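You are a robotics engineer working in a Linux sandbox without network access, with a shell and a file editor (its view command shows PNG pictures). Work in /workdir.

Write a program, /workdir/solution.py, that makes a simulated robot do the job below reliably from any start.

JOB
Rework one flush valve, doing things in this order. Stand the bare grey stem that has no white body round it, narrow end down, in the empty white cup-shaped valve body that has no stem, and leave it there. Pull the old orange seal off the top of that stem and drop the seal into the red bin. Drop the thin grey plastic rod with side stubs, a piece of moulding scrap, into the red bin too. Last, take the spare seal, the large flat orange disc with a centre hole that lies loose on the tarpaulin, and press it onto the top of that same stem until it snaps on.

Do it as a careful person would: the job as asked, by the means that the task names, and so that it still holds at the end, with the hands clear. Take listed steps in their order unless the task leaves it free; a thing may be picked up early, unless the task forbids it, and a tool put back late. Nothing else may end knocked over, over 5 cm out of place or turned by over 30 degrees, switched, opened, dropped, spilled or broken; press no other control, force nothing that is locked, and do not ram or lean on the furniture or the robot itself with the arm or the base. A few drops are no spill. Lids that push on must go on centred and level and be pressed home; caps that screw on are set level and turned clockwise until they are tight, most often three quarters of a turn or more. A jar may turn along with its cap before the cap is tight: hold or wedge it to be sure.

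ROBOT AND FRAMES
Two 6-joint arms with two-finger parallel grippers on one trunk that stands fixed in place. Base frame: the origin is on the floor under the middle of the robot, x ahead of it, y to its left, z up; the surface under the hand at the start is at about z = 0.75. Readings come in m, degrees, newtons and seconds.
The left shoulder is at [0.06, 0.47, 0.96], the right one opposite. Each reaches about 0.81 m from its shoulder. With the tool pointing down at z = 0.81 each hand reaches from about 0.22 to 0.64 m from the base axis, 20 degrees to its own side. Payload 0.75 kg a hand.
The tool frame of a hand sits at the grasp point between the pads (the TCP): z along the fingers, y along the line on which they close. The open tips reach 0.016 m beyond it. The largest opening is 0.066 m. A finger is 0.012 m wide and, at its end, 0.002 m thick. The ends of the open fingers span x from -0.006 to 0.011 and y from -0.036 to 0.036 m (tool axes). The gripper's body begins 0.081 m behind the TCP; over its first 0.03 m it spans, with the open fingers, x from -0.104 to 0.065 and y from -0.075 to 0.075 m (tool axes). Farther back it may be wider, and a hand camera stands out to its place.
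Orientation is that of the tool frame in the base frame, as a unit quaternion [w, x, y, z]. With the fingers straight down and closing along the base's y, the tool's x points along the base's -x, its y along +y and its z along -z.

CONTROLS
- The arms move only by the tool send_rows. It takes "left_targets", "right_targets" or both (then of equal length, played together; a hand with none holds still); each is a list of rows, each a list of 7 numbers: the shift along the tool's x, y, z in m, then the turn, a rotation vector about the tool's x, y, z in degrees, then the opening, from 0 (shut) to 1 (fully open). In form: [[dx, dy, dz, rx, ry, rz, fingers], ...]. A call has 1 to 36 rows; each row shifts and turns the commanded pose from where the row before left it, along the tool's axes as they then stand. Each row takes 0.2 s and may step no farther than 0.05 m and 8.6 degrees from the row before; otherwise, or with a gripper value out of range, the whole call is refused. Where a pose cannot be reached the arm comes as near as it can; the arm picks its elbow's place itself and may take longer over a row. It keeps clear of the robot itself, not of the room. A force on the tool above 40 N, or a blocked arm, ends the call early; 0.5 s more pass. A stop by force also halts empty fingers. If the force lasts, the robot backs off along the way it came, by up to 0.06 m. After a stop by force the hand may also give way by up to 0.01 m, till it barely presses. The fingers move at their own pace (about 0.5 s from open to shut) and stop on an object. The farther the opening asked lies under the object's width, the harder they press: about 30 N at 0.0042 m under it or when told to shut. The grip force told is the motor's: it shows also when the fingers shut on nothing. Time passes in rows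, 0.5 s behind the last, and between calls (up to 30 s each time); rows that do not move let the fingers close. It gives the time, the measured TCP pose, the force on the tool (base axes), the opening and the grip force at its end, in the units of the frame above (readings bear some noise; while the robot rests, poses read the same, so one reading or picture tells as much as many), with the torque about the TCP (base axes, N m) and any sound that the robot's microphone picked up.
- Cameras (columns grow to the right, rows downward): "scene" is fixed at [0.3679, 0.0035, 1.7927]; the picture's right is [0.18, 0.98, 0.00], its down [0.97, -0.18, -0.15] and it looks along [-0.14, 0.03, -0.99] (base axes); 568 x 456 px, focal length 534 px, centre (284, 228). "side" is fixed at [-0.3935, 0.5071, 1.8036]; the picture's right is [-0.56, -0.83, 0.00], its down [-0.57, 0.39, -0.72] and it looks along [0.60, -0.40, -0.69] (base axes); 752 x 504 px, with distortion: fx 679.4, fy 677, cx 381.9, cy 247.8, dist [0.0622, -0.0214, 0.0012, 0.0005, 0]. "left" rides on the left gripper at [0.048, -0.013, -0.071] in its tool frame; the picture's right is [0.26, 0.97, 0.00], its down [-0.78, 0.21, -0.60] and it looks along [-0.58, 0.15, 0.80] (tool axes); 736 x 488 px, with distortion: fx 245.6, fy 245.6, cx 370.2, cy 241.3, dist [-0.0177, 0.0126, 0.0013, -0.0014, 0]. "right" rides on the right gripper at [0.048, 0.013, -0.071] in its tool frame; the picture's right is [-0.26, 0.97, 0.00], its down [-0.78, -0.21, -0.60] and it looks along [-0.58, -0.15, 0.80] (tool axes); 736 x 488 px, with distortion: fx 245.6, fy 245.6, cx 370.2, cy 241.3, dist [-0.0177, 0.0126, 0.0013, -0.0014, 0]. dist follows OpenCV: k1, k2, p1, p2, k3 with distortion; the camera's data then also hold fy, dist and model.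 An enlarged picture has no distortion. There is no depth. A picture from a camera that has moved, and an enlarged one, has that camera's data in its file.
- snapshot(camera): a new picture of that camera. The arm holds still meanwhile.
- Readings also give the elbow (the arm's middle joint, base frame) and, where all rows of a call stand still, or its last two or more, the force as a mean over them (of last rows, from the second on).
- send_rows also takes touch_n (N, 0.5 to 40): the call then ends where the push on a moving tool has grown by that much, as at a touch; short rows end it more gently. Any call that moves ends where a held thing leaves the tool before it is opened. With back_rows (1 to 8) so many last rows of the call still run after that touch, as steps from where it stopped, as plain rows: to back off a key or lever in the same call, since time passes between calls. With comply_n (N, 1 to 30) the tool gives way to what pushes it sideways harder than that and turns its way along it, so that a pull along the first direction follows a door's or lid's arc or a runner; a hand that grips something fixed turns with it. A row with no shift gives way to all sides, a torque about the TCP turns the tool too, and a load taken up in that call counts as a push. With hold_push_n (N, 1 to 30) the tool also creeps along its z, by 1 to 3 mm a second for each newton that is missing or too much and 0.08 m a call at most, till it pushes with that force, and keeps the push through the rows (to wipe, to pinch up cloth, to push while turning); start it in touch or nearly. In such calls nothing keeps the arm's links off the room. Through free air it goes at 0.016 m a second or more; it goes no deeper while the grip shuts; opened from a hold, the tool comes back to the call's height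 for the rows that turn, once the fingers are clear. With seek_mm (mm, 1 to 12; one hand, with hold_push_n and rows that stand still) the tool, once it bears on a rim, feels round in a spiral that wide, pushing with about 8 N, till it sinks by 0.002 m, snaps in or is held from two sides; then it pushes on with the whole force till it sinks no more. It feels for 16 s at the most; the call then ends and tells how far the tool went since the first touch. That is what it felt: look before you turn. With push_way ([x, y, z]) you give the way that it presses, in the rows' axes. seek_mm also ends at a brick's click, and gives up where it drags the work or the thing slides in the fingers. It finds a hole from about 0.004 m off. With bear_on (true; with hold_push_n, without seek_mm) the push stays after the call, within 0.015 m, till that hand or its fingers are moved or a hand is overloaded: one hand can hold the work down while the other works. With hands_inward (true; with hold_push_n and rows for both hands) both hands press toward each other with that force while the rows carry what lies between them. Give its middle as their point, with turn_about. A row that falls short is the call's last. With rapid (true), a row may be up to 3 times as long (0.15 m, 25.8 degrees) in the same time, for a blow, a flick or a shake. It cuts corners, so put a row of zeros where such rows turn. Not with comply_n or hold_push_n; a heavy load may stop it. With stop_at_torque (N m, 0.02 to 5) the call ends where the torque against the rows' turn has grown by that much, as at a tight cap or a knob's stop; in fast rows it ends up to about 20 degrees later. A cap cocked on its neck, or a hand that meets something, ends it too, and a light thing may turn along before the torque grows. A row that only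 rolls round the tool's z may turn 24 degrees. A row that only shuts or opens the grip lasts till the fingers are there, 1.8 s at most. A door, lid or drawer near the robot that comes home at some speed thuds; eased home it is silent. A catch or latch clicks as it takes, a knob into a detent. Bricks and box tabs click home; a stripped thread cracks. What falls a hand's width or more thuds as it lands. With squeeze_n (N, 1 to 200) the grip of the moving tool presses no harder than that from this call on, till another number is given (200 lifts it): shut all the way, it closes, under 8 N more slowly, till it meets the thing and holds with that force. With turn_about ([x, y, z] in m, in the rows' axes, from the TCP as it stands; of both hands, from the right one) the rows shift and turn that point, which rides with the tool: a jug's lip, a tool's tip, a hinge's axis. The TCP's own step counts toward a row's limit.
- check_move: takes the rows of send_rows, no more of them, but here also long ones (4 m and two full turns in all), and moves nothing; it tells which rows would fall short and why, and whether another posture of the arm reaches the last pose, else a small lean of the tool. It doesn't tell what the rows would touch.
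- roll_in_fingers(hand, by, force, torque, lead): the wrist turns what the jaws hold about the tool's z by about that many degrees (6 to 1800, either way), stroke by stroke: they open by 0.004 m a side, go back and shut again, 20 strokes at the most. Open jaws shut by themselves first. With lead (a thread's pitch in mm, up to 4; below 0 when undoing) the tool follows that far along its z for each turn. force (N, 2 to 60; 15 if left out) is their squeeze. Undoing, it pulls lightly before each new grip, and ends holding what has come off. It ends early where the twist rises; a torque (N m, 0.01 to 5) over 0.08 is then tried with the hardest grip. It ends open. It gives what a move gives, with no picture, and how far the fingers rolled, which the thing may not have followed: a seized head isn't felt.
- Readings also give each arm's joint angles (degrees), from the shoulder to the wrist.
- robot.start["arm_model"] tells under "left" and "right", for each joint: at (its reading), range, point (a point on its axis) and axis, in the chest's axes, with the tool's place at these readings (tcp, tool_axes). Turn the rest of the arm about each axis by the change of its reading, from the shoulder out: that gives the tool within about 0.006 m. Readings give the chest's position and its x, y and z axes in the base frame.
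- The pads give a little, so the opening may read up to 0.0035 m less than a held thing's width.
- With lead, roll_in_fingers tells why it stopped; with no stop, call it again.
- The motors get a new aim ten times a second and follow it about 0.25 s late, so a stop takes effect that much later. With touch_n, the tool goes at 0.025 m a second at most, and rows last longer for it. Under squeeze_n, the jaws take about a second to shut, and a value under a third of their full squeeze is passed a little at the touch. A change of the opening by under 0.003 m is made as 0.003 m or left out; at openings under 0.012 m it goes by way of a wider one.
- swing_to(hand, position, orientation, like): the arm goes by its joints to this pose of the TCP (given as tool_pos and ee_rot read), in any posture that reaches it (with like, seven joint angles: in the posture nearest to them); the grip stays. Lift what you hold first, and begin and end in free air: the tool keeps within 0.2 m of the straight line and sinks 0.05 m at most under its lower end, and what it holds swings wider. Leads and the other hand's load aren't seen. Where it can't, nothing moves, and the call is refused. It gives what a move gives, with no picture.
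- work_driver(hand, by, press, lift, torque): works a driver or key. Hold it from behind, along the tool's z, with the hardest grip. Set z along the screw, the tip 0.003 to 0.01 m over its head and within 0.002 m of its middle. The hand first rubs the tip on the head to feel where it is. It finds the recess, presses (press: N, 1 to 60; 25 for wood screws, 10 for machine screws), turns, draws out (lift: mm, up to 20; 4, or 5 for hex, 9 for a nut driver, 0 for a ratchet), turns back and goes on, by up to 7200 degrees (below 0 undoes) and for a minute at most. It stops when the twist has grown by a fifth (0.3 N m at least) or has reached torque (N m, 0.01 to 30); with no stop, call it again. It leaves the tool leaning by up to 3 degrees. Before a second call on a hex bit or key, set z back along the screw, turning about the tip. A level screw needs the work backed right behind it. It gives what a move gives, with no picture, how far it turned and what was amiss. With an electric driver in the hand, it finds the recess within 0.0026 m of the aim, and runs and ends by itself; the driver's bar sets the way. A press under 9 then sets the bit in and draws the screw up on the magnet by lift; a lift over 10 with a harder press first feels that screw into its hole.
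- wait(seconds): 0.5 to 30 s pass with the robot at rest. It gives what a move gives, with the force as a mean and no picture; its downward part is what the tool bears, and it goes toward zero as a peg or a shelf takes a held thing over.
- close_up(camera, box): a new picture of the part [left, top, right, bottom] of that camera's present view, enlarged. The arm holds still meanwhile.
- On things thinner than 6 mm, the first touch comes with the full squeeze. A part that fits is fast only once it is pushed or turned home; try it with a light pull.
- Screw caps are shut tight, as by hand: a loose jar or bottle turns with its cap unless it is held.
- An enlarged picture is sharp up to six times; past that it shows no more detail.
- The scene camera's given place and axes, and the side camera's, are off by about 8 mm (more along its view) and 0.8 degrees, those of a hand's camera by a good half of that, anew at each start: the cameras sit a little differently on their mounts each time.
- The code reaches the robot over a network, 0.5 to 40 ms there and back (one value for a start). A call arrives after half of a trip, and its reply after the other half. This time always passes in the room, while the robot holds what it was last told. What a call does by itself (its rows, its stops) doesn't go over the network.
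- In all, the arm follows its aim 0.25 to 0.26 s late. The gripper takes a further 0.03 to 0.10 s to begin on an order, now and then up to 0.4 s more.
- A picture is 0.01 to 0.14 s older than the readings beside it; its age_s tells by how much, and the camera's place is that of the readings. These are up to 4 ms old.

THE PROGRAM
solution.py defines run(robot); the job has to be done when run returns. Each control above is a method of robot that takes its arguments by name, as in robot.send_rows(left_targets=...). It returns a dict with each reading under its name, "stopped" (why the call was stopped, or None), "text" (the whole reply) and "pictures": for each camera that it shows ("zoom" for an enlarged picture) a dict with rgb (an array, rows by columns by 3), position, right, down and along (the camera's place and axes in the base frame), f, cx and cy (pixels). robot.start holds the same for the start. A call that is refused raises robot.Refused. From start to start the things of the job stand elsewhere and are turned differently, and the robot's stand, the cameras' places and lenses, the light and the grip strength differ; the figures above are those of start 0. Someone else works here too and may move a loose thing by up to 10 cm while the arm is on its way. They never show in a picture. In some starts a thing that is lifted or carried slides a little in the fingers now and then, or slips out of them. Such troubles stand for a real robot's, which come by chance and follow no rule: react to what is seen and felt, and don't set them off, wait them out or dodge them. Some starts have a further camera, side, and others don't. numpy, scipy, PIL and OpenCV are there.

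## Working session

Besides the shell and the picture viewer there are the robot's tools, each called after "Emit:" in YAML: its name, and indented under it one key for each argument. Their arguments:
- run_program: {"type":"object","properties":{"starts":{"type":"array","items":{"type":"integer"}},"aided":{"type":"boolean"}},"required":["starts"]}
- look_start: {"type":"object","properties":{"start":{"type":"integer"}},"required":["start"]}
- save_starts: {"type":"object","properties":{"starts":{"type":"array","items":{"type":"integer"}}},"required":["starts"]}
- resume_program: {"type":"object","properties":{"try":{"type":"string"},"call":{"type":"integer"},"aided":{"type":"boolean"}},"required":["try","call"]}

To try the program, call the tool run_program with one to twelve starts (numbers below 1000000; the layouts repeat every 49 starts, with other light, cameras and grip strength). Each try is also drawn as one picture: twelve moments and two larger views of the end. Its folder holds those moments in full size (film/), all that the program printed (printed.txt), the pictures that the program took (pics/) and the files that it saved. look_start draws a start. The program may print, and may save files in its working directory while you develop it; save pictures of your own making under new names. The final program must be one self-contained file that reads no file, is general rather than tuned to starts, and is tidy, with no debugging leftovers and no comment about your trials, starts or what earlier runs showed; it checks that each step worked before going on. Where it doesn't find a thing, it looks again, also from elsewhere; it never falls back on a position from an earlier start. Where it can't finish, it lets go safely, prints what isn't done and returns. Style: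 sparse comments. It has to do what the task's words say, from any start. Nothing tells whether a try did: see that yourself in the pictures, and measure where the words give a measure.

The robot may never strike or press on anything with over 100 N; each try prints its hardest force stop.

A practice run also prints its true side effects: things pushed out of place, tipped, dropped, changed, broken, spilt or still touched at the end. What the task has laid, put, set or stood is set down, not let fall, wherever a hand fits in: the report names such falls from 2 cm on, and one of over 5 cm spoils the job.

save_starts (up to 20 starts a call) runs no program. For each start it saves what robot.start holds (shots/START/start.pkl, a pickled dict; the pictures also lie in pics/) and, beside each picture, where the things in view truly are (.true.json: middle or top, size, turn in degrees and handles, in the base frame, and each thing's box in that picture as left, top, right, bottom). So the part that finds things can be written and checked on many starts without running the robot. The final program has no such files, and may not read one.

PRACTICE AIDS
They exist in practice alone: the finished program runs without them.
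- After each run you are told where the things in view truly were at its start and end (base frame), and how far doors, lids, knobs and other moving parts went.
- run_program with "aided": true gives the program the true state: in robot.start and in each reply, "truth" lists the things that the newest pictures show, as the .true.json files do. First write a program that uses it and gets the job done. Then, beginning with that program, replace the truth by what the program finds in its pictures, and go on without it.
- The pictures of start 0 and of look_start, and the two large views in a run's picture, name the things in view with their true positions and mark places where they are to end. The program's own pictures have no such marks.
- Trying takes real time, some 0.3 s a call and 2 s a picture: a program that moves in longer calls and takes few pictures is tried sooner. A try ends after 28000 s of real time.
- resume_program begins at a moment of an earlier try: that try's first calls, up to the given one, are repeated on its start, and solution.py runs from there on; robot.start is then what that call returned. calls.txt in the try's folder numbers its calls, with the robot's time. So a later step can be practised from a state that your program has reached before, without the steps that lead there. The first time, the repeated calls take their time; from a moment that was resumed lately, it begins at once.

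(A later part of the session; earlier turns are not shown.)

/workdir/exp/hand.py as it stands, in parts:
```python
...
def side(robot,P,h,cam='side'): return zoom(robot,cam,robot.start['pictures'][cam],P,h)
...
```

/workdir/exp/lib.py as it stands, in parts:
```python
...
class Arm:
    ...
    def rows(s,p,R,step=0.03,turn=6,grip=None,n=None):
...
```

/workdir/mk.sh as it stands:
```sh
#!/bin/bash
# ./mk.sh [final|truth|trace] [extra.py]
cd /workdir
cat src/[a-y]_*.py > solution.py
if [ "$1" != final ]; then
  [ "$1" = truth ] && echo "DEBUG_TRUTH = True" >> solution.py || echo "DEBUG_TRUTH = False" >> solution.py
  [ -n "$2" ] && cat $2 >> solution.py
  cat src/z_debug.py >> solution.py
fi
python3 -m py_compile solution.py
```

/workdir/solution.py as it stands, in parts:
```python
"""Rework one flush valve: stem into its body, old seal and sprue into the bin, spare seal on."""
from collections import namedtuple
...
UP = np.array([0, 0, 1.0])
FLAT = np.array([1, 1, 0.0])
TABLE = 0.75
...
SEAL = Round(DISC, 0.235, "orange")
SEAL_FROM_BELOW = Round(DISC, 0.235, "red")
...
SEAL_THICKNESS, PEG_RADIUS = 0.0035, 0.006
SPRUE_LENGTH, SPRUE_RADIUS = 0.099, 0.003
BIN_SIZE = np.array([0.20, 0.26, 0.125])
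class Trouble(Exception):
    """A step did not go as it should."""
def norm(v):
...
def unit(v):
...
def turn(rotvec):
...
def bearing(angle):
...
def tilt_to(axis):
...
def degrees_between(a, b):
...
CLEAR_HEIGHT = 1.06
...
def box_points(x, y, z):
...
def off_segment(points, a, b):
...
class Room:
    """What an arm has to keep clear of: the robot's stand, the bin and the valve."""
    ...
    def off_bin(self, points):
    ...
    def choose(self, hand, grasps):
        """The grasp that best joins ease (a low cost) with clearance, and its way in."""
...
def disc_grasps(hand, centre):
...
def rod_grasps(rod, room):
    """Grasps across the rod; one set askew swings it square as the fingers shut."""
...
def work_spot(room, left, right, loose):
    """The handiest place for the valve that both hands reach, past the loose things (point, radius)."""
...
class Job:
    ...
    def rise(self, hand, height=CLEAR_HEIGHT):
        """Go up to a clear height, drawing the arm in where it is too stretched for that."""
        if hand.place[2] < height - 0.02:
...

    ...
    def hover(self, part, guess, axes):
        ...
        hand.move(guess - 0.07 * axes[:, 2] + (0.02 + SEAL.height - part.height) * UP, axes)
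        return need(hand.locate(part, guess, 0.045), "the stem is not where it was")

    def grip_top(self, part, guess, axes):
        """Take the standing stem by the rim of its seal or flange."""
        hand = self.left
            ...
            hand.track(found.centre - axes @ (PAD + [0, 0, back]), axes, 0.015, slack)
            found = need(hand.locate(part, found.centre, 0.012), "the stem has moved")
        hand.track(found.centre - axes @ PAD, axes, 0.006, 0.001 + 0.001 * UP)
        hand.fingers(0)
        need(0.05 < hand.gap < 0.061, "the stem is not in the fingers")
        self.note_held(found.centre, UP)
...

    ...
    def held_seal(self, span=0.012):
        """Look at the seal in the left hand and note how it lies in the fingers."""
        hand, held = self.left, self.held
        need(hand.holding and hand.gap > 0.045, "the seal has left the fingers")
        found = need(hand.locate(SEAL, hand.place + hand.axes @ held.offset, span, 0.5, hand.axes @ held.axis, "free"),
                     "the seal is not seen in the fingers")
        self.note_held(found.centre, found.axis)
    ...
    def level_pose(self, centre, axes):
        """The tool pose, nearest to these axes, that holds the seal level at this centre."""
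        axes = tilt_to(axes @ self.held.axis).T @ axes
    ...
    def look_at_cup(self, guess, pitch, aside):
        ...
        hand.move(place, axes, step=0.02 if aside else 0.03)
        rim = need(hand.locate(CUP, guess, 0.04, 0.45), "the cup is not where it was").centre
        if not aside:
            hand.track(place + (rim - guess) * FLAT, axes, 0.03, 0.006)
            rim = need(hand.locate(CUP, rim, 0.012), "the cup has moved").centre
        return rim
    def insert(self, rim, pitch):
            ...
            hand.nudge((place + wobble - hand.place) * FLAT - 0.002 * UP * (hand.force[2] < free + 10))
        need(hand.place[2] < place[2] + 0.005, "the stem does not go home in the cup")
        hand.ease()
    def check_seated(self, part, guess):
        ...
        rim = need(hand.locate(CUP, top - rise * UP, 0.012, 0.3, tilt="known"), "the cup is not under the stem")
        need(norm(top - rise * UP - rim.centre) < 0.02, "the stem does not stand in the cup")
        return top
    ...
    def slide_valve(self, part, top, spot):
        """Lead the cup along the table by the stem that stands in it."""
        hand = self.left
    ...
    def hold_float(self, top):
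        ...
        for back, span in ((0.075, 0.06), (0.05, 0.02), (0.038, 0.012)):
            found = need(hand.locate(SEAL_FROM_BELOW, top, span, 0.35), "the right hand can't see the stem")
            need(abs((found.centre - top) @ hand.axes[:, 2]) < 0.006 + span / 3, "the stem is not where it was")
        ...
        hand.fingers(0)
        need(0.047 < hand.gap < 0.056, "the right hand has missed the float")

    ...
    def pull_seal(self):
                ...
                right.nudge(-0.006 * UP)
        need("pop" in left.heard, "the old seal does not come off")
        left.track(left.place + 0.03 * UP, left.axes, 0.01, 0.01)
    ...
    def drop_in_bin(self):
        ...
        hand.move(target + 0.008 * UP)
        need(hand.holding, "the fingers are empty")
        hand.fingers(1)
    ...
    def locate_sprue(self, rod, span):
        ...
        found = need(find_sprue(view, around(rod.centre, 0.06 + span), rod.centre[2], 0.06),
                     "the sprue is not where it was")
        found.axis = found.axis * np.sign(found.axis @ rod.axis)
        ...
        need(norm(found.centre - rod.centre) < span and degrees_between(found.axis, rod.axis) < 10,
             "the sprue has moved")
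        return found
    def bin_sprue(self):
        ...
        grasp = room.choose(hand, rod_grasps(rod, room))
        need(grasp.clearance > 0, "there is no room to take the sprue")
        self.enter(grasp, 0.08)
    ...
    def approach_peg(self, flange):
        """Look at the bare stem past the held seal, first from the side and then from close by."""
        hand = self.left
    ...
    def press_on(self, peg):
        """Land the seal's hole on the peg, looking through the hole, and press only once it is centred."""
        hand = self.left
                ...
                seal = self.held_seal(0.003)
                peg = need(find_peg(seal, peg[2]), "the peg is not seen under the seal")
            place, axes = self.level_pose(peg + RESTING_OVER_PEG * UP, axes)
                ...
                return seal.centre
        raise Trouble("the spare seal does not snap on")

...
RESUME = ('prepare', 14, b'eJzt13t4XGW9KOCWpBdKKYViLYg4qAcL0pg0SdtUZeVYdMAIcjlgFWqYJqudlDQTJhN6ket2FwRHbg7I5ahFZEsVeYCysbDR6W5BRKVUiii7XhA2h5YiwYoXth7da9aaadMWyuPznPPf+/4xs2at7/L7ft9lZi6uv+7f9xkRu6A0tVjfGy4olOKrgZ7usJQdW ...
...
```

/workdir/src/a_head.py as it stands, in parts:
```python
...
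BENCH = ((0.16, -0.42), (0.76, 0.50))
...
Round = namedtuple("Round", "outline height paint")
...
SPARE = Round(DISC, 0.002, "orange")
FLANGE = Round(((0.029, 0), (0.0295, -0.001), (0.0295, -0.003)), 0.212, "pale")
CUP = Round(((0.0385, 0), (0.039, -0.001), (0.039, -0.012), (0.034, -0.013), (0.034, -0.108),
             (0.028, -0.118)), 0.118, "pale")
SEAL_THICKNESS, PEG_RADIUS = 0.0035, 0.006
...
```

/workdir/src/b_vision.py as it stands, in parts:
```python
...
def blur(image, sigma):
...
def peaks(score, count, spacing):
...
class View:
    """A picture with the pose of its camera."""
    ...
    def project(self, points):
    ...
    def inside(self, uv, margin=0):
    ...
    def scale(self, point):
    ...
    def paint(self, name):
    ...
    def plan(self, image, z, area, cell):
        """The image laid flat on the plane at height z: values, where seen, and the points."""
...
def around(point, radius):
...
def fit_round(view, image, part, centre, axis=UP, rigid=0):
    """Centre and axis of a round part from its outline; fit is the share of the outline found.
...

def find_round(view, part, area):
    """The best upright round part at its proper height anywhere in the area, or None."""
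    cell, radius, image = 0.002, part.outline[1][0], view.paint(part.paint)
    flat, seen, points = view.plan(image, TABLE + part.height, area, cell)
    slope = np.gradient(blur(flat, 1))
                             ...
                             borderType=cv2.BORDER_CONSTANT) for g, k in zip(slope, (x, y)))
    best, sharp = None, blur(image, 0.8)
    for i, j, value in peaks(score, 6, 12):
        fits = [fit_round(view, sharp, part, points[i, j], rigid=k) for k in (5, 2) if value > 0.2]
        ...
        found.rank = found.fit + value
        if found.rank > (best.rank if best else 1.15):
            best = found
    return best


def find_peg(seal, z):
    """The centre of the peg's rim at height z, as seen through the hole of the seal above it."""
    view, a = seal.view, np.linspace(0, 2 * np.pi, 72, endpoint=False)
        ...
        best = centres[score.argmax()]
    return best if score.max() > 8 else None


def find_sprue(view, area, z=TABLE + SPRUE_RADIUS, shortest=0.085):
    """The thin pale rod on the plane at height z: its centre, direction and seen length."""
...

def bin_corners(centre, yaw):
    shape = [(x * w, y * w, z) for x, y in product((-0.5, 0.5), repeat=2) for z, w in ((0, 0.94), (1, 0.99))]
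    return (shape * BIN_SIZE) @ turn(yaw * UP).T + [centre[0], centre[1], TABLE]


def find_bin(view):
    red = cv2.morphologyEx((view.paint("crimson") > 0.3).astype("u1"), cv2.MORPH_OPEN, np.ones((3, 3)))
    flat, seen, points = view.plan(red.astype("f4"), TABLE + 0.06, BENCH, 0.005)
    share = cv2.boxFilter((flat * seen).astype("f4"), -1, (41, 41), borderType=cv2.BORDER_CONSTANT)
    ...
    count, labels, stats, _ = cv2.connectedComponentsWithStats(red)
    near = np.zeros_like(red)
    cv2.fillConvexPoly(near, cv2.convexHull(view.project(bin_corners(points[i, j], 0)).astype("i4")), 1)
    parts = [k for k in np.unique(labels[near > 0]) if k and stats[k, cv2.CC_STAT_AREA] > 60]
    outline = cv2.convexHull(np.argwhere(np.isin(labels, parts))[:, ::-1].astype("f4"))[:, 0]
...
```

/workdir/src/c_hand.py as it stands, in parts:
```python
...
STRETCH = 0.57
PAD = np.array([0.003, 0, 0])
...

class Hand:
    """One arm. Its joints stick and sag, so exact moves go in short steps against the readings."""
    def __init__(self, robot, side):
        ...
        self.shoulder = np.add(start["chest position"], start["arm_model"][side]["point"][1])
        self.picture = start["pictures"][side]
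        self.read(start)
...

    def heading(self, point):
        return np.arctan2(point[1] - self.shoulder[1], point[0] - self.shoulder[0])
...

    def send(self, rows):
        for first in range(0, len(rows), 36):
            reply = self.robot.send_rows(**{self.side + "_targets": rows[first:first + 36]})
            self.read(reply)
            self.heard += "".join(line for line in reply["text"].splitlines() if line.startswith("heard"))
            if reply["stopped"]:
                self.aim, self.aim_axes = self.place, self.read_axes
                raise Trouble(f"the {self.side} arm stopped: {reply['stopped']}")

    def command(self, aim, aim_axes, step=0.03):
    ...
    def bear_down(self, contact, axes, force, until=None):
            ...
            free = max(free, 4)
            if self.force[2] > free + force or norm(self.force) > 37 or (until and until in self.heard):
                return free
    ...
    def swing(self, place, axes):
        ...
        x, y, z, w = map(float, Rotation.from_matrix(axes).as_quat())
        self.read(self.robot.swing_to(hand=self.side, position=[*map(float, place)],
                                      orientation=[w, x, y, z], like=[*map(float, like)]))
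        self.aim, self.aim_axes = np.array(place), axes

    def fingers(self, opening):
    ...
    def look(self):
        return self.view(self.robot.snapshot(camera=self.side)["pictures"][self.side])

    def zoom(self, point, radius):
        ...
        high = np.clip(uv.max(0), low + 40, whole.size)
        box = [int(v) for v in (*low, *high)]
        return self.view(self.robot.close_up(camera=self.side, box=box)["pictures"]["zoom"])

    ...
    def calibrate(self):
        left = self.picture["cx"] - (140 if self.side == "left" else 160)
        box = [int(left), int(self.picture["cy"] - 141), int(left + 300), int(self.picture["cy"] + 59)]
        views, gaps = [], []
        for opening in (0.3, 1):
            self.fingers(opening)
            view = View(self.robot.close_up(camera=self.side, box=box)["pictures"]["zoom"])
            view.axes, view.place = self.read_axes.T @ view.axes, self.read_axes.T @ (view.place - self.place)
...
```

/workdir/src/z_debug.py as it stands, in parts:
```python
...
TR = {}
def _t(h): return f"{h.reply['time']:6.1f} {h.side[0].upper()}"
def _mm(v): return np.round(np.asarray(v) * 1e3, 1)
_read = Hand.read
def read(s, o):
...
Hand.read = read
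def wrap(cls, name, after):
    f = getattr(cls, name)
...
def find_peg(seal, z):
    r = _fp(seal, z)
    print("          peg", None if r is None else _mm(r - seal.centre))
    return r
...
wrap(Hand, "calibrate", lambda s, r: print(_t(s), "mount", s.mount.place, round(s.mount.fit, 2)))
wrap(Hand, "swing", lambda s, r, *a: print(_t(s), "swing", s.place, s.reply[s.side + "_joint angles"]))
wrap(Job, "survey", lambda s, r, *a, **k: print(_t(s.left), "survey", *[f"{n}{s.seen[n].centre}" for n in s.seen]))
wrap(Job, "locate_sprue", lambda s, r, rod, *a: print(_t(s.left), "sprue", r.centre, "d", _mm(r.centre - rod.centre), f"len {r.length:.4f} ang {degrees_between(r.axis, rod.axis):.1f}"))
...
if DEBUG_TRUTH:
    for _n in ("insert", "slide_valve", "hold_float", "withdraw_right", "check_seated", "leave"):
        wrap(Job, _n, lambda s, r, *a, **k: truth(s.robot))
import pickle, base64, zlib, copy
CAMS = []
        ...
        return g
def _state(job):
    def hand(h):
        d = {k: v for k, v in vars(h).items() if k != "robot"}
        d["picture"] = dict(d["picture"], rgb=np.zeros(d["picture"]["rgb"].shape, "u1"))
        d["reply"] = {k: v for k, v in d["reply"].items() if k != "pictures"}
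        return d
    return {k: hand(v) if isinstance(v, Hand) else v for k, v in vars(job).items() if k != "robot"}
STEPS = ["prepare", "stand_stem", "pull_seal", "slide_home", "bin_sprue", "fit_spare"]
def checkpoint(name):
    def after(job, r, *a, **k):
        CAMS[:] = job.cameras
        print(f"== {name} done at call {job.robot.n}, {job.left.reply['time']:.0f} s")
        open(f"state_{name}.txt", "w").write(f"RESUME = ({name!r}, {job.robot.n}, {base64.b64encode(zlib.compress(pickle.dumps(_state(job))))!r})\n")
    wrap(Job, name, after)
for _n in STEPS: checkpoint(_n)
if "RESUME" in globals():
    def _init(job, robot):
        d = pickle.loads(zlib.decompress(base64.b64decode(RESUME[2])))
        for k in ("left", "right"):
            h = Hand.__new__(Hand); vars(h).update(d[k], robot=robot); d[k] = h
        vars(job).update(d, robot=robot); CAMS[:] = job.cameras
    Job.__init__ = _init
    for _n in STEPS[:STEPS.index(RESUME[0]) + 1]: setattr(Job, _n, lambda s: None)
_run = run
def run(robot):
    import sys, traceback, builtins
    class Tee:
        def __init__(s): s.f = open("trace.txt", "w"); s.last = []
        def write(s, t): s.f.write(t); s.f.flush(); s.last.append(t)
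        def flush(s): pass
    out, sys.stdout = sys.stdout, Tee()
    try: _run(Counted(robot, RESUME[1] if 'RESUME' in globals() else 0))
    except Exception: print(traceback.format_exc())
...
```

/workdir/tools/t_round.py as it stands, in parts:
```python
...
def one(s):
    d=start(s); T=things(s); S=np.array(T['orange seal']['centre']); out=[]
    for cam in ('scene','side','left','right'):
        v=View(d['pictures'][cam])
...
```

View /workdir/v/g.png

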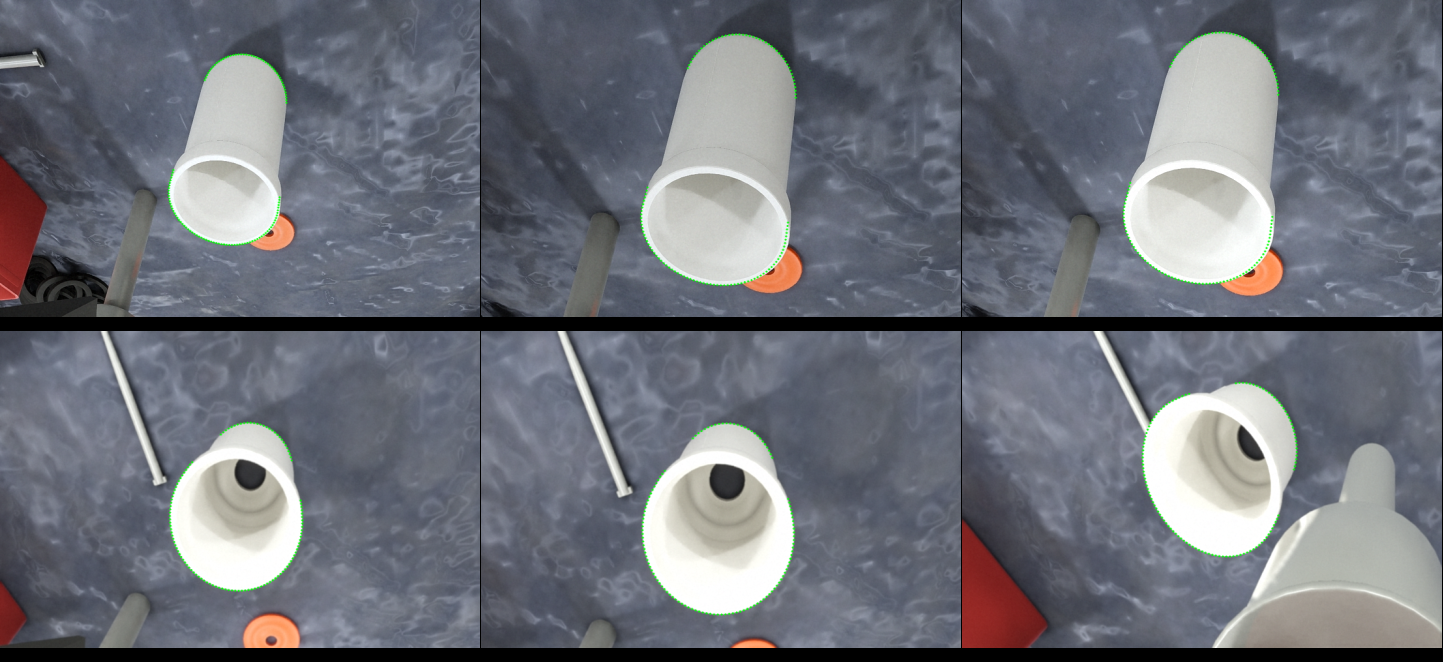

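```bash
cd /workdir && cat > /tmp/c.py <<'E'
exec(open('tools/env2.py').read())
F=[('028_start8/pics/016_zoom',(.45,.22)),('028_start8/pics/021_zoom',(.45,.22)),('028_start8/pics/032_zoom',(.45,.22))]
for r,g in (('028_start2',(.35,.275)),('028_start6',None),('028_start1',None),('028_start3',None)):
    T=things(start(int(r.split('start')[1]))); c=T['take-apart flush valve']['centre'] if 'take-apart flush valve' in T else None
    if c: F+=[(f[5:-4],tuple(c[:2])) for f in sorted(glob.glob(f'runs/{r}/pics/*zoom.png'))[5:6]]
V=[(View(loadpic(f'runs/{f}.png')),g) for f,g in F]
I=[blur(v.paint('pale'),1) for v,g in V]
R0=[locate_round(v,CUP,np.array([*g,.868]),.04) for v,g in V]
res=[]
for cd,rb,zb,r0 in product((.012,.016),(.0325,.033,.0335,.034),(.104,.108,.112),(.024,.026,.028,.030)):
    C=Round(((0.0385, 0), (0.039, -0.001), (0.039, -cd), (rb, -cd-.001),(rb,-zb),(r0,-.118)),.118,'pale')
    f=[fit_round(v,im,C,r.centre,r.axis,0) for (v,g),im,r in zip(V,I,R0)]
    res.append((np.mean([x.fit for x in f]),cd,rb,zb,r0,np.round([x.fit for x in f],2),np.round([x.centre[2] for x in f],4)))
for r in sorted(res,key=lambda r:-r[0])[:8]: print(*r)
E
python3 /tmp/c.py
```

```text
1.0 0.012 0.0325 0.104 0.024 [1. 1. 1.] [0.8707 0.8701 0.8706]
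0.9833333333333334 0.016 0.0325 0.104 0.024 [1.   0.98 0.98] [0.8705 0.8701 0.8706]
0.975 0.012 0.033 0.104 0.024 [0.99 0.95 0.98] [0.8706 0.87   0.8704]
0.9638888888888889 0.012 0.033 0.104 0.026 [0.95 0.95 0.99] [0.8705 0.87   0.8704]
0.9611111111111111 0.012 0.0325 0.108 0.024 [0.98 0.96 0.95] [0.87   0.8692 0.8699]
0.9611111111111111 0.012 0.0325 0.108 0.026 [0.98 0.96 0.95] [0.87   0.8692 0.8699]
0.9527777777777778 0.012 0.033 0.108 0.024 [1.   0.91 0.95] [0.8698 0.869  0.8697]
0.9527777777777778 0.012 0.033 0.108 0.026 [1.   0.91 0.95] [0.8698 0.869  0.8697]
```

```bash
cd /workdir && python3 - <<'E'
p='src/a_head.py'; s=open(p).read()
s=s.replace("""(0.034, -0.013), (0.034, -0.108),
             (0.028, -0.118))""","""(0.0328, -0.013), (0.0328, -0.105),
             (0.025, -0.118))""")
open(p,'w').write(s)
E
sed -i "s/for cam in ('scene','side','left','right')/for cam in ('scene','side')/g" tools/t_round.py && timeout 560 python3 tools/t_round.py; grep -n "heard\|text" runs/028_start2/calls.txt | head -3; cat tools/spr.py | head -20
```

```text
64.5536003112793 2
scene seal good 60 maxerr 0.028 minfit 0.85 minrank 1.56 none [] wrong []
scene spare good 60 maxerr 0.033 minfit 0.74 minrank 1.39 none [] wrong []
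scene cup good 60 maxerr 0.029 minfit 0.71 minrank 1.26 none [] wrong []
side seal good 60 maxerr 0.025 minfit 0.93 minrank 1.70 none  wrong []
side spare good 54 maxerr 0.022 minfit 0.67 minrank 1.30 none  wrong []
side cup good 60 maxerr 0.029 minfit 0.68 minrank 1.23 none  wrong []
import json,glob,numpy as np
def things(s):
    T={}
    for f in glob.glob(f'shots/{s}/pics/*.true.json'):
        for t in json.load(open(f))['things']: T.setdefault(t['name'],t)
    return T
if __name__=='__main__':
  for s in range(49):
    T=things(s)
    if 'plastic sprue' not in T: print(s,'none'); continue
    p=np.array(T['plastic sprue']['centre'][:2]); y=T['plastic sprue']['yaw']; b=np.array(T['reject bin']['centre'][:2]); c=np.array(T['take-apart flush valve']['centre'][:2]); st=np.array(T['pull-out valve stem']['centre'][:2])
    db=np.linalg.norm(np.maximum(abs(p-b)-[.1,.13],0))
    print(s,'spr',p,int(y),'bin %.0f cup %.0f stem %.0f  L %.2f R %.2f'%(db*1e3,np.linalg.norm(p-c)*1e3,np.linalg.norm(p-st)*1e3,np.linalg.norm(p-[.06,.47]),np.linalg.norm(p-[.06,-.47])),'cup',c)
```

```bash
cd /workdir && ls runs/028_start2/pics/*scene.png runs/028_start6/pics/*scene.png runs/02[0-7]*/pics/*scene.png | tr '\n' ' '; cat > /tmp/c.py <<'E'
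exec(open('tools/env2.py').read())
ims=[]
for f in sorted(glob.glob('runs/028_start[26]/pics/*scene.png')):
    if int(f.split('/')[-1][:3])<100: continue
    v=View(loadpic(f)); out=[]
    for part in (FLANGE,CUP,SPARE):
        r=find_round(v,part,BENCH); out.append(r and (r.centre.round(3),round(r.fit,2),round(r.rank,2)))
    print(f,*out); ims.append(v.rgb[:,:,::-1])
sheet(ims,nc=2,w=700,h=560)
E
python3 /tmp/c.py
```

```text
runs/020_start0/pics/000_scene.png runs/020_start0/pics/014_scene.png runs/021_start0/pics/000_scene.png runs/021_start0/pics/014_scene.png runs/021_start1/pics/000_scene.png runs/021_start1/pics/014_scene.png runs/022_start0/pics/296_scene.png runs/023_start0/pics/300_scene.png runs/023_start0/pics/365_scene.png runs/024_start0/pics/367_scene.png runs/028_start2/pics/000_scene.png runs/028_start2/pics/013_scene.png runs/028_start2/pics/347_scene.png runs/028_start2/pics/397_scene.png runs/028_start6/pics/000_scene.png runs/028_start6/pics/014_scene.png runs/028_start6/pics/290_scene.png runs/028_start6/pics/344_scene.png runs/028_start2/pics/347_scene.png (array([0.352, 0.288, 0.962]), np.float64(0.93), np.float64(1.55)) None (array([0.502, 0.262, 0.752]), np.float64(1.0), np.float64(1.86))
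runs/028_start2/pics/397_scene.png (array([0.352, 0.288, 0.962]), np.float64(0.93), np.float64(1.55)) None (array([0.502, 0.262, 0.752]), np.float64(1.0), np.float64(1.86))
runs/028_start6/pics/290_scene.png (array([0.344, 0.242, 0.962]), np.float64(1.0), np.float64(1.7)) (array([0.343, 0.243, 0.868]), np.float64(0.74), np.float64(1.2)) (array([0.493, 0.22 , 0.752]), np.float64(1.0), np.float64(1.88))
runs/028_start6/pics/344_scene.png (array([0.344, 0.242, 0.962]), np.float64(1.0), np.float64(1.7)) (array([0.343, 0.243, 0.868]), np.float64(0.74), np.float64(1.2)) (array([0.493, 0.22 , 0.752]), np.float64(1.0), np.float64(1.88))
```

View /workdir/v/g.png

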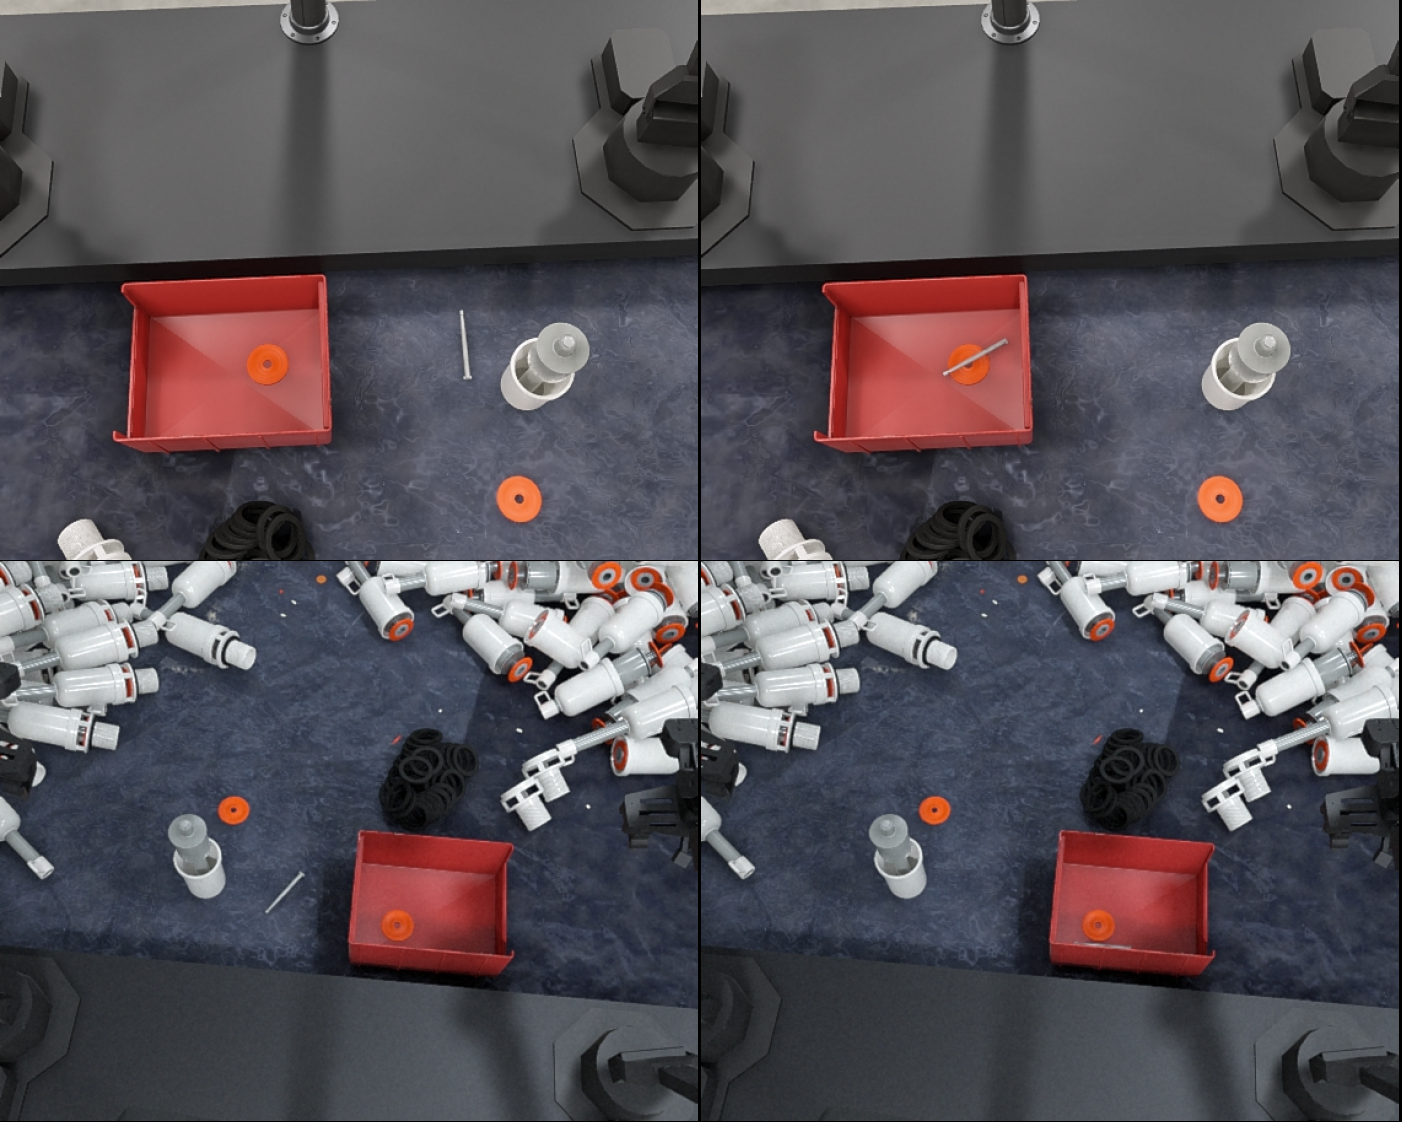

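```bash
cd /workdir && mkdir -p old && cp -r src old/src_028 && python3 - <<'E'
p='src/b_vision.py'; s=open(p).read()
s=s.replace('''def find_round(view, part, area):
    """The best upright round part at its proper height anywhere in the area, or None."""
    cell, radius, image = 0.002, part.outline[1][0], view.paint(part.paint)
    flat, seen, points = view.plan(image, TABLE + part.height, area, cell)''','''def find_round(view, part):
    """All such parts that stand upright at their proper height on the bench, the best first."""
    cell, radius, image = 0.002, part.outline[1][0], view.paint(part.paint)
    flat, seen, points = view.plan(image, TABLE + part.height, BENCH, cell)''')
s=s.replace("    best, sharp = None, blur(image, 0.8)\n    for i, j, value in peaks(score, 6, 12):","    parts, sharp = [], blur(image, 0.8)\n    for i, j, value in peaks(score, 8, 12):")
s=s.replace('''        if found.rank > (best.rank if best else 1.15):
            best = found
    return best
''','''        if found.rank > 1.15 and all(norm(found.centre - other.centre) > 0.015 for other in parts):
            parts.append(found)
    return sorted(parts, key=lambda found: -found.rank)
''')
s=s.replace("    return best if score.max() > 8 else None","    return SimpleNamespace(centre=best) if score.max() > 8 else None")
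s=s.replace('''"""The centre of the peg's rim at height z, as seen through the hole of the seal above it."""''','''"""The peg's rim at height z, as seen through the hole of the seal above it."""''')
s=s.replace("def find_sprue(view, area, z=","def find_sprue(view, area=BENCH, z=")
s=s.replace('''def bin_corners(centre, yaw):
    shape = [(x * w, y * w, z) for x, y in product((-0.5, 0.5), repeat=2) for z, w in ((0, 0.94), (1, 0.99))]
    return (shape * BIN_SIZE) @ turn(yaw * UP).T + [centre[0], centre[1], TABLE]


def find_bin(view):
    red = cv2.morphologyEx((view.paint("crimson") > 0.3).astype("u1"), cv2.MORPH_OPEN, np.ones((3, 3)))
''','''def bin_corners(centre, yaw, margin=0):
    shape = [(x * w, y * w, z) for x, y in product((-0.5, 0.5), repeat=2) for z, w in ((0, 0.94), (1, 0.99))]
    return (shape * (BIN_SIZE + 2 * margin * FLAT)) @ turn(yaw * UP).T + [centre[0], centre[1], TABLE]


def bin_shadow(view, centre, yaw, margin=0):
    mask = np.zeros(view.rgb.shape[:2], "u1")
    corners = view.project(bin_corners(centre, yaw, margin)).astype("i4")
    return cv2.fillConvexPoly(mask, cv2.convexHull(corners), 1) > 0


def bin_colour(view):
    return cv2.morphologyEx((view.paint("crimson") > 0.3).astype("u1"), cv2.MORPH_OPEN, np.ones((3, 3)))


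def bin_has_moved(view, known):
    """Whether red shows outside the bin's known place; an arm over the bin does not mislead this."""
    near, far = (bin_shadow(view, known.centre, known.yaw, margin) for margin in (0.02, 0.08))
    return bin_colour(view)[far & ~near].sum() > 0.0015 * view.scale(known.centre) ** 2


def find_bin(view):
    red = bin_colour(view)
''')
s=s.replace('''    near = np.zeros_like(red)
    cv2.fillConvexPoly(near, cv2.convexHull(view.project(bin_corners(points[i, j], 0)).astype("i4")), 1)
    parts = [k for k in np.unique(labels[near > 0]) if k and stats[k, cv2.CC_STAT_AREA] > 60]''','''    parts = [k for k in np.unique(labels[bin_shadow(view, points[i, j], 0)])
             if k and stats[k, cv2.CC_STAT_AREA] > 60]''')
open(p,'w').write(s)

p='src/c_hand.py'; s=open(p).read()
a=s.index("class Hand:"); b=s.index("    def heading(self, point):")
s=s[:a]+'''class Link:
    """Calls the robot, and keeps its newest readings and the sounds that it has heard."""

    def __init__(self, robot):
        self.robot, self.readings, self.heard = robot, robot.start, ""

    def call(self, control, **arguments):
        try:
            reply = getattr(self.robot, control)(**arguments)
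        except self.robot.Refused as refusal:
            raise Trouble(f"{control} was refused: {refusal}") from None
        if "left_tool_pos" in reply:
            self.readings = reply
        self.heard += "".join(line for line in reply["text"].splitlines() if line.startswith("heard"))
        return reply

    def snapshot(self, camera):
        return self.call("snapshot", camera=camera)["pictures"][camera]

    def close_up(self, camera, box):
        return self.call("close_up", camera=camera, box=[int(edge) for edge in box])["pictures"]["zoom"]


class Hand:
    """One arm. Its joints stick and sag, so exact moves go in short steps against the readings."""

    def __init__(self, link, side):
        self.link, self.side = link, side
        start = link.robot.start
        self.shoulder = np.add(start["chest position"], start["arm_model"][side]["point"][1])
        self.picture = start["pictures"][side]
        self.aim, self.aim_axes = self.place, self.read_axes
        self.opening = min(1.0, self.gap / FULL_GAP)
        self.lean = np.eye(3)
        camera = View(self.picture)
        self.mount = SimpleNamespace(axes=self.axes.T @ camera.axes, fit=0,
                                     place=self.axes.T @ (camera.place - self.place))

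    @property
    def place(self):
        return np.array(self.link.readings[self.side + "_tool_pos"])

    @property
    def force(self):
        return np.array(self.link.readings[self.side + "_contact_force"])

    @property
    def gap(self):
        return self.link.readings[self.side + "_finger_gap"]

    @property
    def read_axes(self):
        w, x, y, z = self.link.readings[self.side + "_ee_rot"]
        return Rotation.from_quat([x, y, z, w]).as_matrix()

    @property
    def axes(self):
        """The true tool axes: the read ones, put right by what the camera saw of level things."""
        return self.lean @ self.read_axes

    @property
    def holding(self):
        return self.opening == 0 and self.gap > 0.001

'''+s[b:]
s=s.replace('''            reply = self.robot.send_rows(**{self.side + "_targets": rows[first:first + 36]})
            self.read(reply)
            self.heard += "".join(line for line in reply["text"].splitlines() if line.startswith("heard"))
''','''            reply = self.link.call("send_rows", **{self.side + "_targets": rows[first:first + 36]})
''')
s=s.replace("until in self.heard","until in self.link.heard")
s=s.replace('''        self.read(self.robot.swing_to(hand=self.side, position=[*map(float, place)],
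                                      orientation=[w, x, y, z], like=[*map(float, like)]))
        self.aim, self.aim_axes = np.array(place), axes
''','''        reply = self.link.call("swing_to", hand=self.side, position=[*map(float, place)],
                               orientation=[w, x, y, z], like=[*map(float, like)])
        self.aim, self.aim_axes = np.array(place), axes
        self.check(reply)
''')
s=s.replace('''            if reply["stopped"]:
                self.aim, self.aim_axes = self.place, self.read_axes
                raise Trouble(f"the {self.side} arm stopped: {reply['stopped']}")
''','''            self.check(reply)
''')
s=s.replace('''    def send(self, rows):
        for first in range(0, len(rows), 36):
            reply = self.link.call("send_rows", **{self.side + "_targets": rows[first:first + 36]})
            self.check(reply)
''','''    def check(self, reply):
        if reply["stopped"]:
            self.aim, self.aim_axes = self.place, self.read_axes
            raise Trouble(f"the {self.side} arm stopped: {reply['stopped']}")

    def send(self, rows):
        for first in range(0, len(rows), 36):
            self.check(self.link.call("send_rows", **{self.side + "_targets": rows[first:first + 36]}))
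''')
s=s.replace('self.view(self.robot.snapshot(camera=self.side)["pictures"][self.side])','self.view(self.link.snapshot(self.side))')
s=s.replace('''        box = [int(v) for v in (*low, *high)]
        return self.view(self.robot.close_up(camera=self.side, box=box)["pictures"]["zoom"])''','''        return self.view(self.link.close_up(self.side, (*low, *high)))''')
s=s.replace('''        left = self.picture["cx"] - (140 if self.side == "left" else 160)
        box = [int(left), int(self.picture["cy"] - 141), int(left + 300), int(self.picture["cy"] + 59)]
''','''        left, top = self.picture["cx"] - (140 if self.side == "left" else 160), self.picture["cy"] - 141
''')
s=s.replace('View(self.robot.close_up(camera=self.side, box=box)["pictures"]["zoom"])','View(self.link.close_up(self.side, (left, top, left + 300, top + 200)))')
open(p,'w').write(s)
E
cat > src/e_job.py <<'E'


# ---------------------------------------------------------------- the job

CARRY_HEIGHT = TABLE + 0.385
SEAL_OVER_RIM = SEAL.height - CUP.height
FLOAT_UNDER_SEAL = 0.056
PEG_OVER_FLANGE = SEAL.height - FLANGE.height + SEAL_THICKNESS / 2
RESTING_OVER_PEG = 0.0015 + SEAL_THICKNESS / 2
TRIES = 5


def need(found, trouble):
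    if not found:
        raise Trouble(trouble)
    return found


class Job:
    """The steps. Each can be begun again from wherever a trouble has left things."""

    def __init__(self, robot):
        self.link = Link(robot)
        self.left, self.right = Hand(self.link, "left"), Hand(self.link, "right")
        self.cameras = [name for name in ("scene", "side") if name in robot.start["pictures"]]
        self.seen = {}
        self.valve = self.home = None
        self.load = self.held = self.grasp = None
        self.pulled = self.snapped = False

    # -- getting about

    def rise(self, hand, height=CLEAR_HEIGHT):
        """Go up to a clear height, drawing the arm in where it is too stretched for that."""
        if hand.place[2] < height - 0.02:
            place = hand.place * FLAT + height * UP
            while hand.stretch(place, hand.axes) > STRETCH:
                place = place - 0.01 * bearing(hand.heading(place))
            hand.move(place + 0.01 * UP)

    def park(self, hand):
        heading = -0.15 * np.sign(hand.shoulder[1])
        place = hand.shoulder * FLAT + 0.25 * bearing(heading) + (CARRY_HEIGHT + 0.01) * UP
        if norm(hand.aim - place) > 0.001:
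            self.rise(hand)
            axes = self.carrying_axes(heading) if hand is self.left and self.load == "stem" else tool(heading, 5)
            hand.move(place, axes, step=0.04)

    def pitch_for(self, point, least=10):
        hand = self.left
        for pitch in range(least, 55, 5):
            axes = tool(hand.heading(point), pitch)
            if max(hand.stretch(point + 0.02 * UP - back * axes[:, 2], axes) for back in (0, 0.07)) < STRETCH:
                break
        return pitch

    def enter(self, height):
        hand, grasp = self.left, self.grasp
        self.rise(hand)
        hand.move(grasp.entry + 0.01 * UP, grasp.axes)
        low = grasp.place + 0.03 * UP
        share = np.clip((height - 0.03) / (grasp.entry[2] - low[2]), 0, 1)
        hand.track(low + share * (grasp.entry - low), grasp.axes, np.clip(1.5 * grasp.clearance, 0.02, 0.04), 0.005)

    def leave(self):
        hand, grasp = self.left, self.grasp
        hand.ease()
        hand.track(hand.place + 0.03 * UP, grasp.axes, 0.008, 0.01)
        hand.track(grasp.entry, grasp.axes, np.clip(1.5 * grasp.clearance, 0.02, 0.04), 0.015)

    # -- finding things

    def find(self, name, view):
        if name == "bin":
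            return find_bin(view)
        if name == "sprue":
            return find_sprue(view)
        if name not in ("spare", "old seal"):
            return next(iter(find_round(view, {"stem": SEAL, "bare stem": FLANGE, "cup": CUP}[name])), None)
        discs = find_round(view, SPARE) + (find_round(view, SEAL) if self.pulled else [])
        loose = [disc for disc in discs if not self.in_bin(disc.centre)]
        if "spare" in self.seen:
            loose.sort(key=lambda disc: norm(disc.centre - self.seen["spare"].centre))
        if name == "spare":
            return next(iter(loose), None)
        return next(iter([disc for disc in discs if self.in_bin(disc.centre)] + loose[1:]), None)

    def in_bin(self, point):
        return "bin" in self.seen and Room(self.seen["bin"], point).off_bin(point) < 0

    def views(self, roam):
        self.park(self.left)
        for camera in self.cameras:
            yield View(self.link.snapshot(camera))
        if roam and not self.load:
            for x, y in ((0.36, 0.22), (0.28, 0.1), (0.46, 0.36), (0.22, 0.36)):
                place = np.array([x, y, 1.17])
                self.left.move(place, tool(self.left.heading(place), 12), step=0.04)
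                yield self.left.look()

    def glance(self, *names, roam=False):
        """The named things as the fixed cameras show them (None if not); roaming adds the hand's."""
        things = dict.fromkeys(names)
        for view in self.views(roam):
            for name in names:
                things[name] = things[name] or self.find(name, view)
                if things[name]:
                    self.seen[name] = things[name]
            if all(things.values()):
                break
        return list(things.values())

    def survey(self, *names):
        return [need(thing, f"the {name} can't be found")
                for name, thing in zip(names, self.glance(*names, roam=True))]

    def hover(self, part, guess, axes=None):
        """Look for the stem's top from just above it."""
        hand = self.left
        axes = tool(hand.heading(guess), self.pitch_for(guess, 5)) if axes is None else axes
        self.rise(hand)
        hand.move(guess - 0.07 * axes[:, 2] + (0.02 + SEAL.height - part.height) * UP, axes)
        return hand.locate(part, guess, 0.045)

    def seated(self, part):
        """The stem's top, if the stem is seen to stand at full depth in the cup."""
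        rise = (part.height - CUP.height) * UP
        top = self.hover(part, self.valve + rise)
        if not top:
            top = self.hover(part, self.survey("stem" if part is SEAL else "bare stem")[0].centre)
        rim = top and self.left.locate(CUP, top.centre - rise, 0.012, 0.3, tilt="known")
        if rim and norm(top.centre - rise - rim.centre) < 0.02:
            self.valve = top.centre - rise
            return top
        return None

    def valve_top(self, part):
        return need(self.seated(part), "the stem does not stand in the cup").centre

    # -- holding by a rim

    def note_held(self, centre, axis=UP):
        hand = self.left
        self.held = SimpleNamespace(offset=hand.axes.T @ (centre - hand.place), axis=hand.axes.T @ axis)

    def held_seal(self, span=0.012):
        """Look at the seal in the left hand and note how it lies in the fingers."""
        hand, held = self.left, self.held
        need(hand.holding and hand.gap > 0.045, "the seal has left the fingers")
        found = need(hand.locate(SEAL, hand.place + hand.axes @ held.offset, span, 0.5, hand.axes @ held.axis, "free"),
                     "the seal is not seen in the fingers")
        self.note_held(found.centre, found.axis)
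        return found

    def level_pose(self, centre, axes):
        """The tool pose, nearest to these axes, that holds the seal level at this centre."""
        axes = tilt_to(axes @ self.held.axis).T @ axes
        return centre - axes @ self.held.offset, axes

    def carrying_axes(self, heading):
        return self.level_pose(UP, tool(heading, degrees_between(self.held.axis, -UP)))[1]

    def grip_top(self, part, guess, axes):
        """Take the standing stem by the rim of its seal or flange."""
        hand = self.left
        hand.opening = 1
        found = need(self.hover(part, guess, axes), "the stem is not where it was")
        for back, slack in ((0.05, 0.002), (0.027, 0.0012)):
            hand.track(found.centre - axes @ (PAD + [0, 0, back]), axes, 0.015, slack)
            found = need(hand.locate(part, found.centre, 0.012), "the stem has moved")
        hand.track(found.centre - axes @ PAD, axes, 0.006, 0.001 + 0.001 * UP)
        hand.fingers(0)
        self.note_held(found.centre)
        self.held.part = part
        self.grasp = SimpleNamespace(place=hand.place, axes=axes, entry=hand.place + 0.05 * UP, clearance=0)
        need(0.05 < hand.gap < 0.061, "the stem is not in the fingers")
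        return found.centre

    def let_go_top(self, part):
        """Open and draw back, keeping the rim midway between the fingers lest one of them lift it."""
        hand = self.left
        hand.ease()
        self.load = None
        hand.fingers(1)
        axes, floor = hand.axes, np.inf
        rim = hand.place + axes @ self.held.offset
        for _ in range(12):
            found = hand.locate(part, rim, 0.012, 0.35, tilt="known")
            if not found:
                break
            rim, floor = found.centre, min(floor, found.centre[2])
            _, aside, depth = axes.T @ (rim - hand.place)
            lifted = rim[2] - floor
            if depth > 0.012 and lifted < 0.002:
                break
            advance = lifted + 0.002 if lifted > 0.002 else -0.008 * (abs(aside) < 0.0012)
            hand.track(hand.place + axes @ [0, aside, advance], axes, 0.005, 0.0008 + 0.001 * UP)
        hand.track(hand.place - 0.025 * axes[:, 2] + 0.01 * UP, axes, 0.008, 0.006)

    # -- the stem

    def stand_stem(self):
        if self.load:
            cup, = self.survey("cup")
            rim = self.look_at_cup(cup.centre)
        elif self.valve is not None and self.seated(SEAL):
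            return
        else:
            rim = self.lift_stem()
        self.insert(rim)
        self.valve = rim
        self.let_go_top(SEAL)
        self.valve_top(SEAL)

    def lift_stem(self):
        """Lift the stem clear of everything; returns the cup's rim."""
        hand = self.left
        stem, cup = (thing.centre for thing in self.survey("stem", "cup"))
        heading = hand.heading(stem)
        for pitch in range(self.pitch_for(stem + 0.015 * bearing(heading)), 60, 5):
            lifted = stem * FLAT + CARRY_HEIGHT * UP
            while hand.stretch(lifted, tool(heading, pitch)) > STRETCH:
                lifted = lifted - 0.01 * bearing(heading)
            passes = off_segment(cup, stem, lifted) > min(0.085, norm((cup - stem) * FLAT) - 0.005)
            if passes and hand.stretch(cup * FLAT + CARRY_HEIGHT * UP, tool(hand.heading(cup), pitch)) < STRETCH:
                break
        rim, lean = self.look_at_cup(cup, pitch), hand.lean
        self.grip_top(SEAL, stem, tool(heading, pitch))
        self.load = "stem"
        self.grasp.entry = lifted
        hand.move(hand.place + 0.035 * UP, step=0.01)
        hand.move(lifted, step=0.02)
        again = self.look_at_cup(rim)
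        if norm(again - rim) > 0.02:
            return again
        hand.lean = lean
        return rim

    def look_at_cup(self, guess, pitch=None):
        """The cup's rim, seen from above it or, with the stem in the hand, from beside it."""
        hand = self.left
        heading = hand.heading(guess)
        if self.load:
            axes = self.carrying_axes(heading)
            above = guess * FLAT + CARRY_HEIGHT * UP + 0.09 * bearing(heading + np.pi / 2)
        else:
            axes, above = tool(heading, pitch), guess * FLAT + CLEAR_HEIGHT * UP
        corners = guess + box_points((-0.045, 0.045), (-0.045, 0.045), (-0.11, 0))
        for back in np.arange(0, 0.25, 0.02):
            place = above - back * bearing(heading)
            view = hand.view(hand.picture, place, axes)
            if view.inside(view.project(corners)).all():
                break
        hand.move(place, axes, step=0.02 if self.load else 0.03)
        rim = need(hand.locate(CUP, guess, 0.04, 0.5), "the cup is not where it was").centre
        if not self.load:
            hand.track(place + (rim - guess) * FLAT, axes, 0.03, 0.006)
            rim = need(hand.locate(CUP, rim, 0.012, 0.5), "the cup has moved").centre
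        return rim

    def insert(self, rim):
        hand = self.left
        axes, seat = self.carrying_axes(hand.heading(rim)), rim + SEAL_OVER_RIM * UP
        hand.move(seat * FLAT + CARRY_HEIGHT * UP, axes, step=0.02)
        gripped = self.held.axis
        self.held_seal()
        if degrees_between(gripped, self.held.axis) < 3:
            self.held.axis = gripped
        place, axes = self.level_pose(seat, axes)
        hand.track(place + 0.14 * UP, axes, 0.015, 0.0015 + 0.005 * UP)
        hand.track(place + 0.04 * UP, axes, 0.015, 0.0015 + 0.005 * UP)
        free = hand.bear_down(place, axes, 6)
        for k in range(24):
            if hand.place[2] < place[2] + 0.005:
                break
            wobble = (0.002 + 0.0004 * k) * bearing(k * np.pi / 3)
            hand.nudge((place + wobble - hand.place) * FLAT - 0.002 * UP * (hand.force[2] < free + 10))
        need(hand.place[2] < place[2] + 0.005, "the stem does not go home in the cup")

    # -- the old seal

    def slide_valve(self, part, top, spot):
        """Lead the cup along the table by the stem that stands in it."""
        hand = self.left
        axes = tool(hand.heading((top + spot) / 2), max(self.pitch_for(top), self.pitch_for(spot)))
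        shift = (spot - self.grip_top(part, top, axes)) * FLAT
        hand.track(hand.place + 0.003 * UP, axes, slack=0.002 - 0.001 * UP)
        hand.track(hand.place + shift, axes, 0.005, 0.002)
        self.valve = self.valve + shift
        hand.bear_down(hand.place - 0.003 * UP, axes, 3)
        self.let_go_top(part)
        return self.valve_top(part)

    def hold_float(self, top):
        hand = self.right
        heading = hand.heading(top)

        def pose(back):
            axes = tool(hand.heading(top), 82)
            return (top - FLOAT_UNDER_SEAL * UP - axes @ PAD
                    - back * (bearing(hand.heading(top)) - 0.3 * UP)), axes

        hand.move(top - 0.3 * bearing(heading) + 0.1 * UP, tool(heading, 35), step=0.04)
        hand.swing(*pose(0.15))
        hand.move(*pose(0.11))
        for back, span in ((0.075, 0.06), (0.05, 0.02), (0.038, 0.012)):
            found = need(hand.locate(SEAL_FROM_BELOW, top, span, 0.35), "the right hand can't see the stem")
            need(abs((found.centre - top) @ hand.axes[:, 2]) < 0.006 + span / 3, "the stem is not where it was")
            top = found.centre
            hand.track(*pose(back), 0.012, 0.0015 + 0.006 * UP)
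        hand.track(*pose(0.004), 0.007, 0.002 + 0.006 * UP)
        hand.fingers(0)
        need(0.047 < hand.gap < 0.056, "the right hand has missed the float")

    def withdraw_right(self):
        hand = self.right
        if degrees_between(hand.axes[:, 2], -UP) > 60:
            back = -bearing(hand.heading(hand.place))
            hand.ease()
            hand.fingers(1)
            height = hand.place[2]
            for _ in range(6):
                hand.nudge(0.01 * back + np.clip(height + 0.004 - hand.place[2], 0, 0.012) * UP)
            hand.move(hand.aim + 0.07 * back + 0.06 * UP)
            heading = hand.heading(hand.place)
            hand.swing(hand.shoulder * FLAT + 0.42 * bearing(heading) + 1.1 * UP, tool(heading, 30))
        self.park(hand)

    def pull_seal(self):
        """The right hand holds the stem down while the left one pulls."""
        if self.pulled:
            return
        left, right = self.left, self.right
        reject_bin, = self.survey("bin")
        spare, rod = self.glance("spare", "sprue")
        loose = [(spare.centre, 0.03)] if spare else []
        loose += [(rod.centre + s * rod.axis, 0.005) for s in np.linspace(-0.05, 0.05, 5)] if rod else []
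        top = self.valve_top(SEAL)
        spot = work_spot(Room(reject_bin, top), left, right, loose)
        if norm(spot - top) > 0.015:
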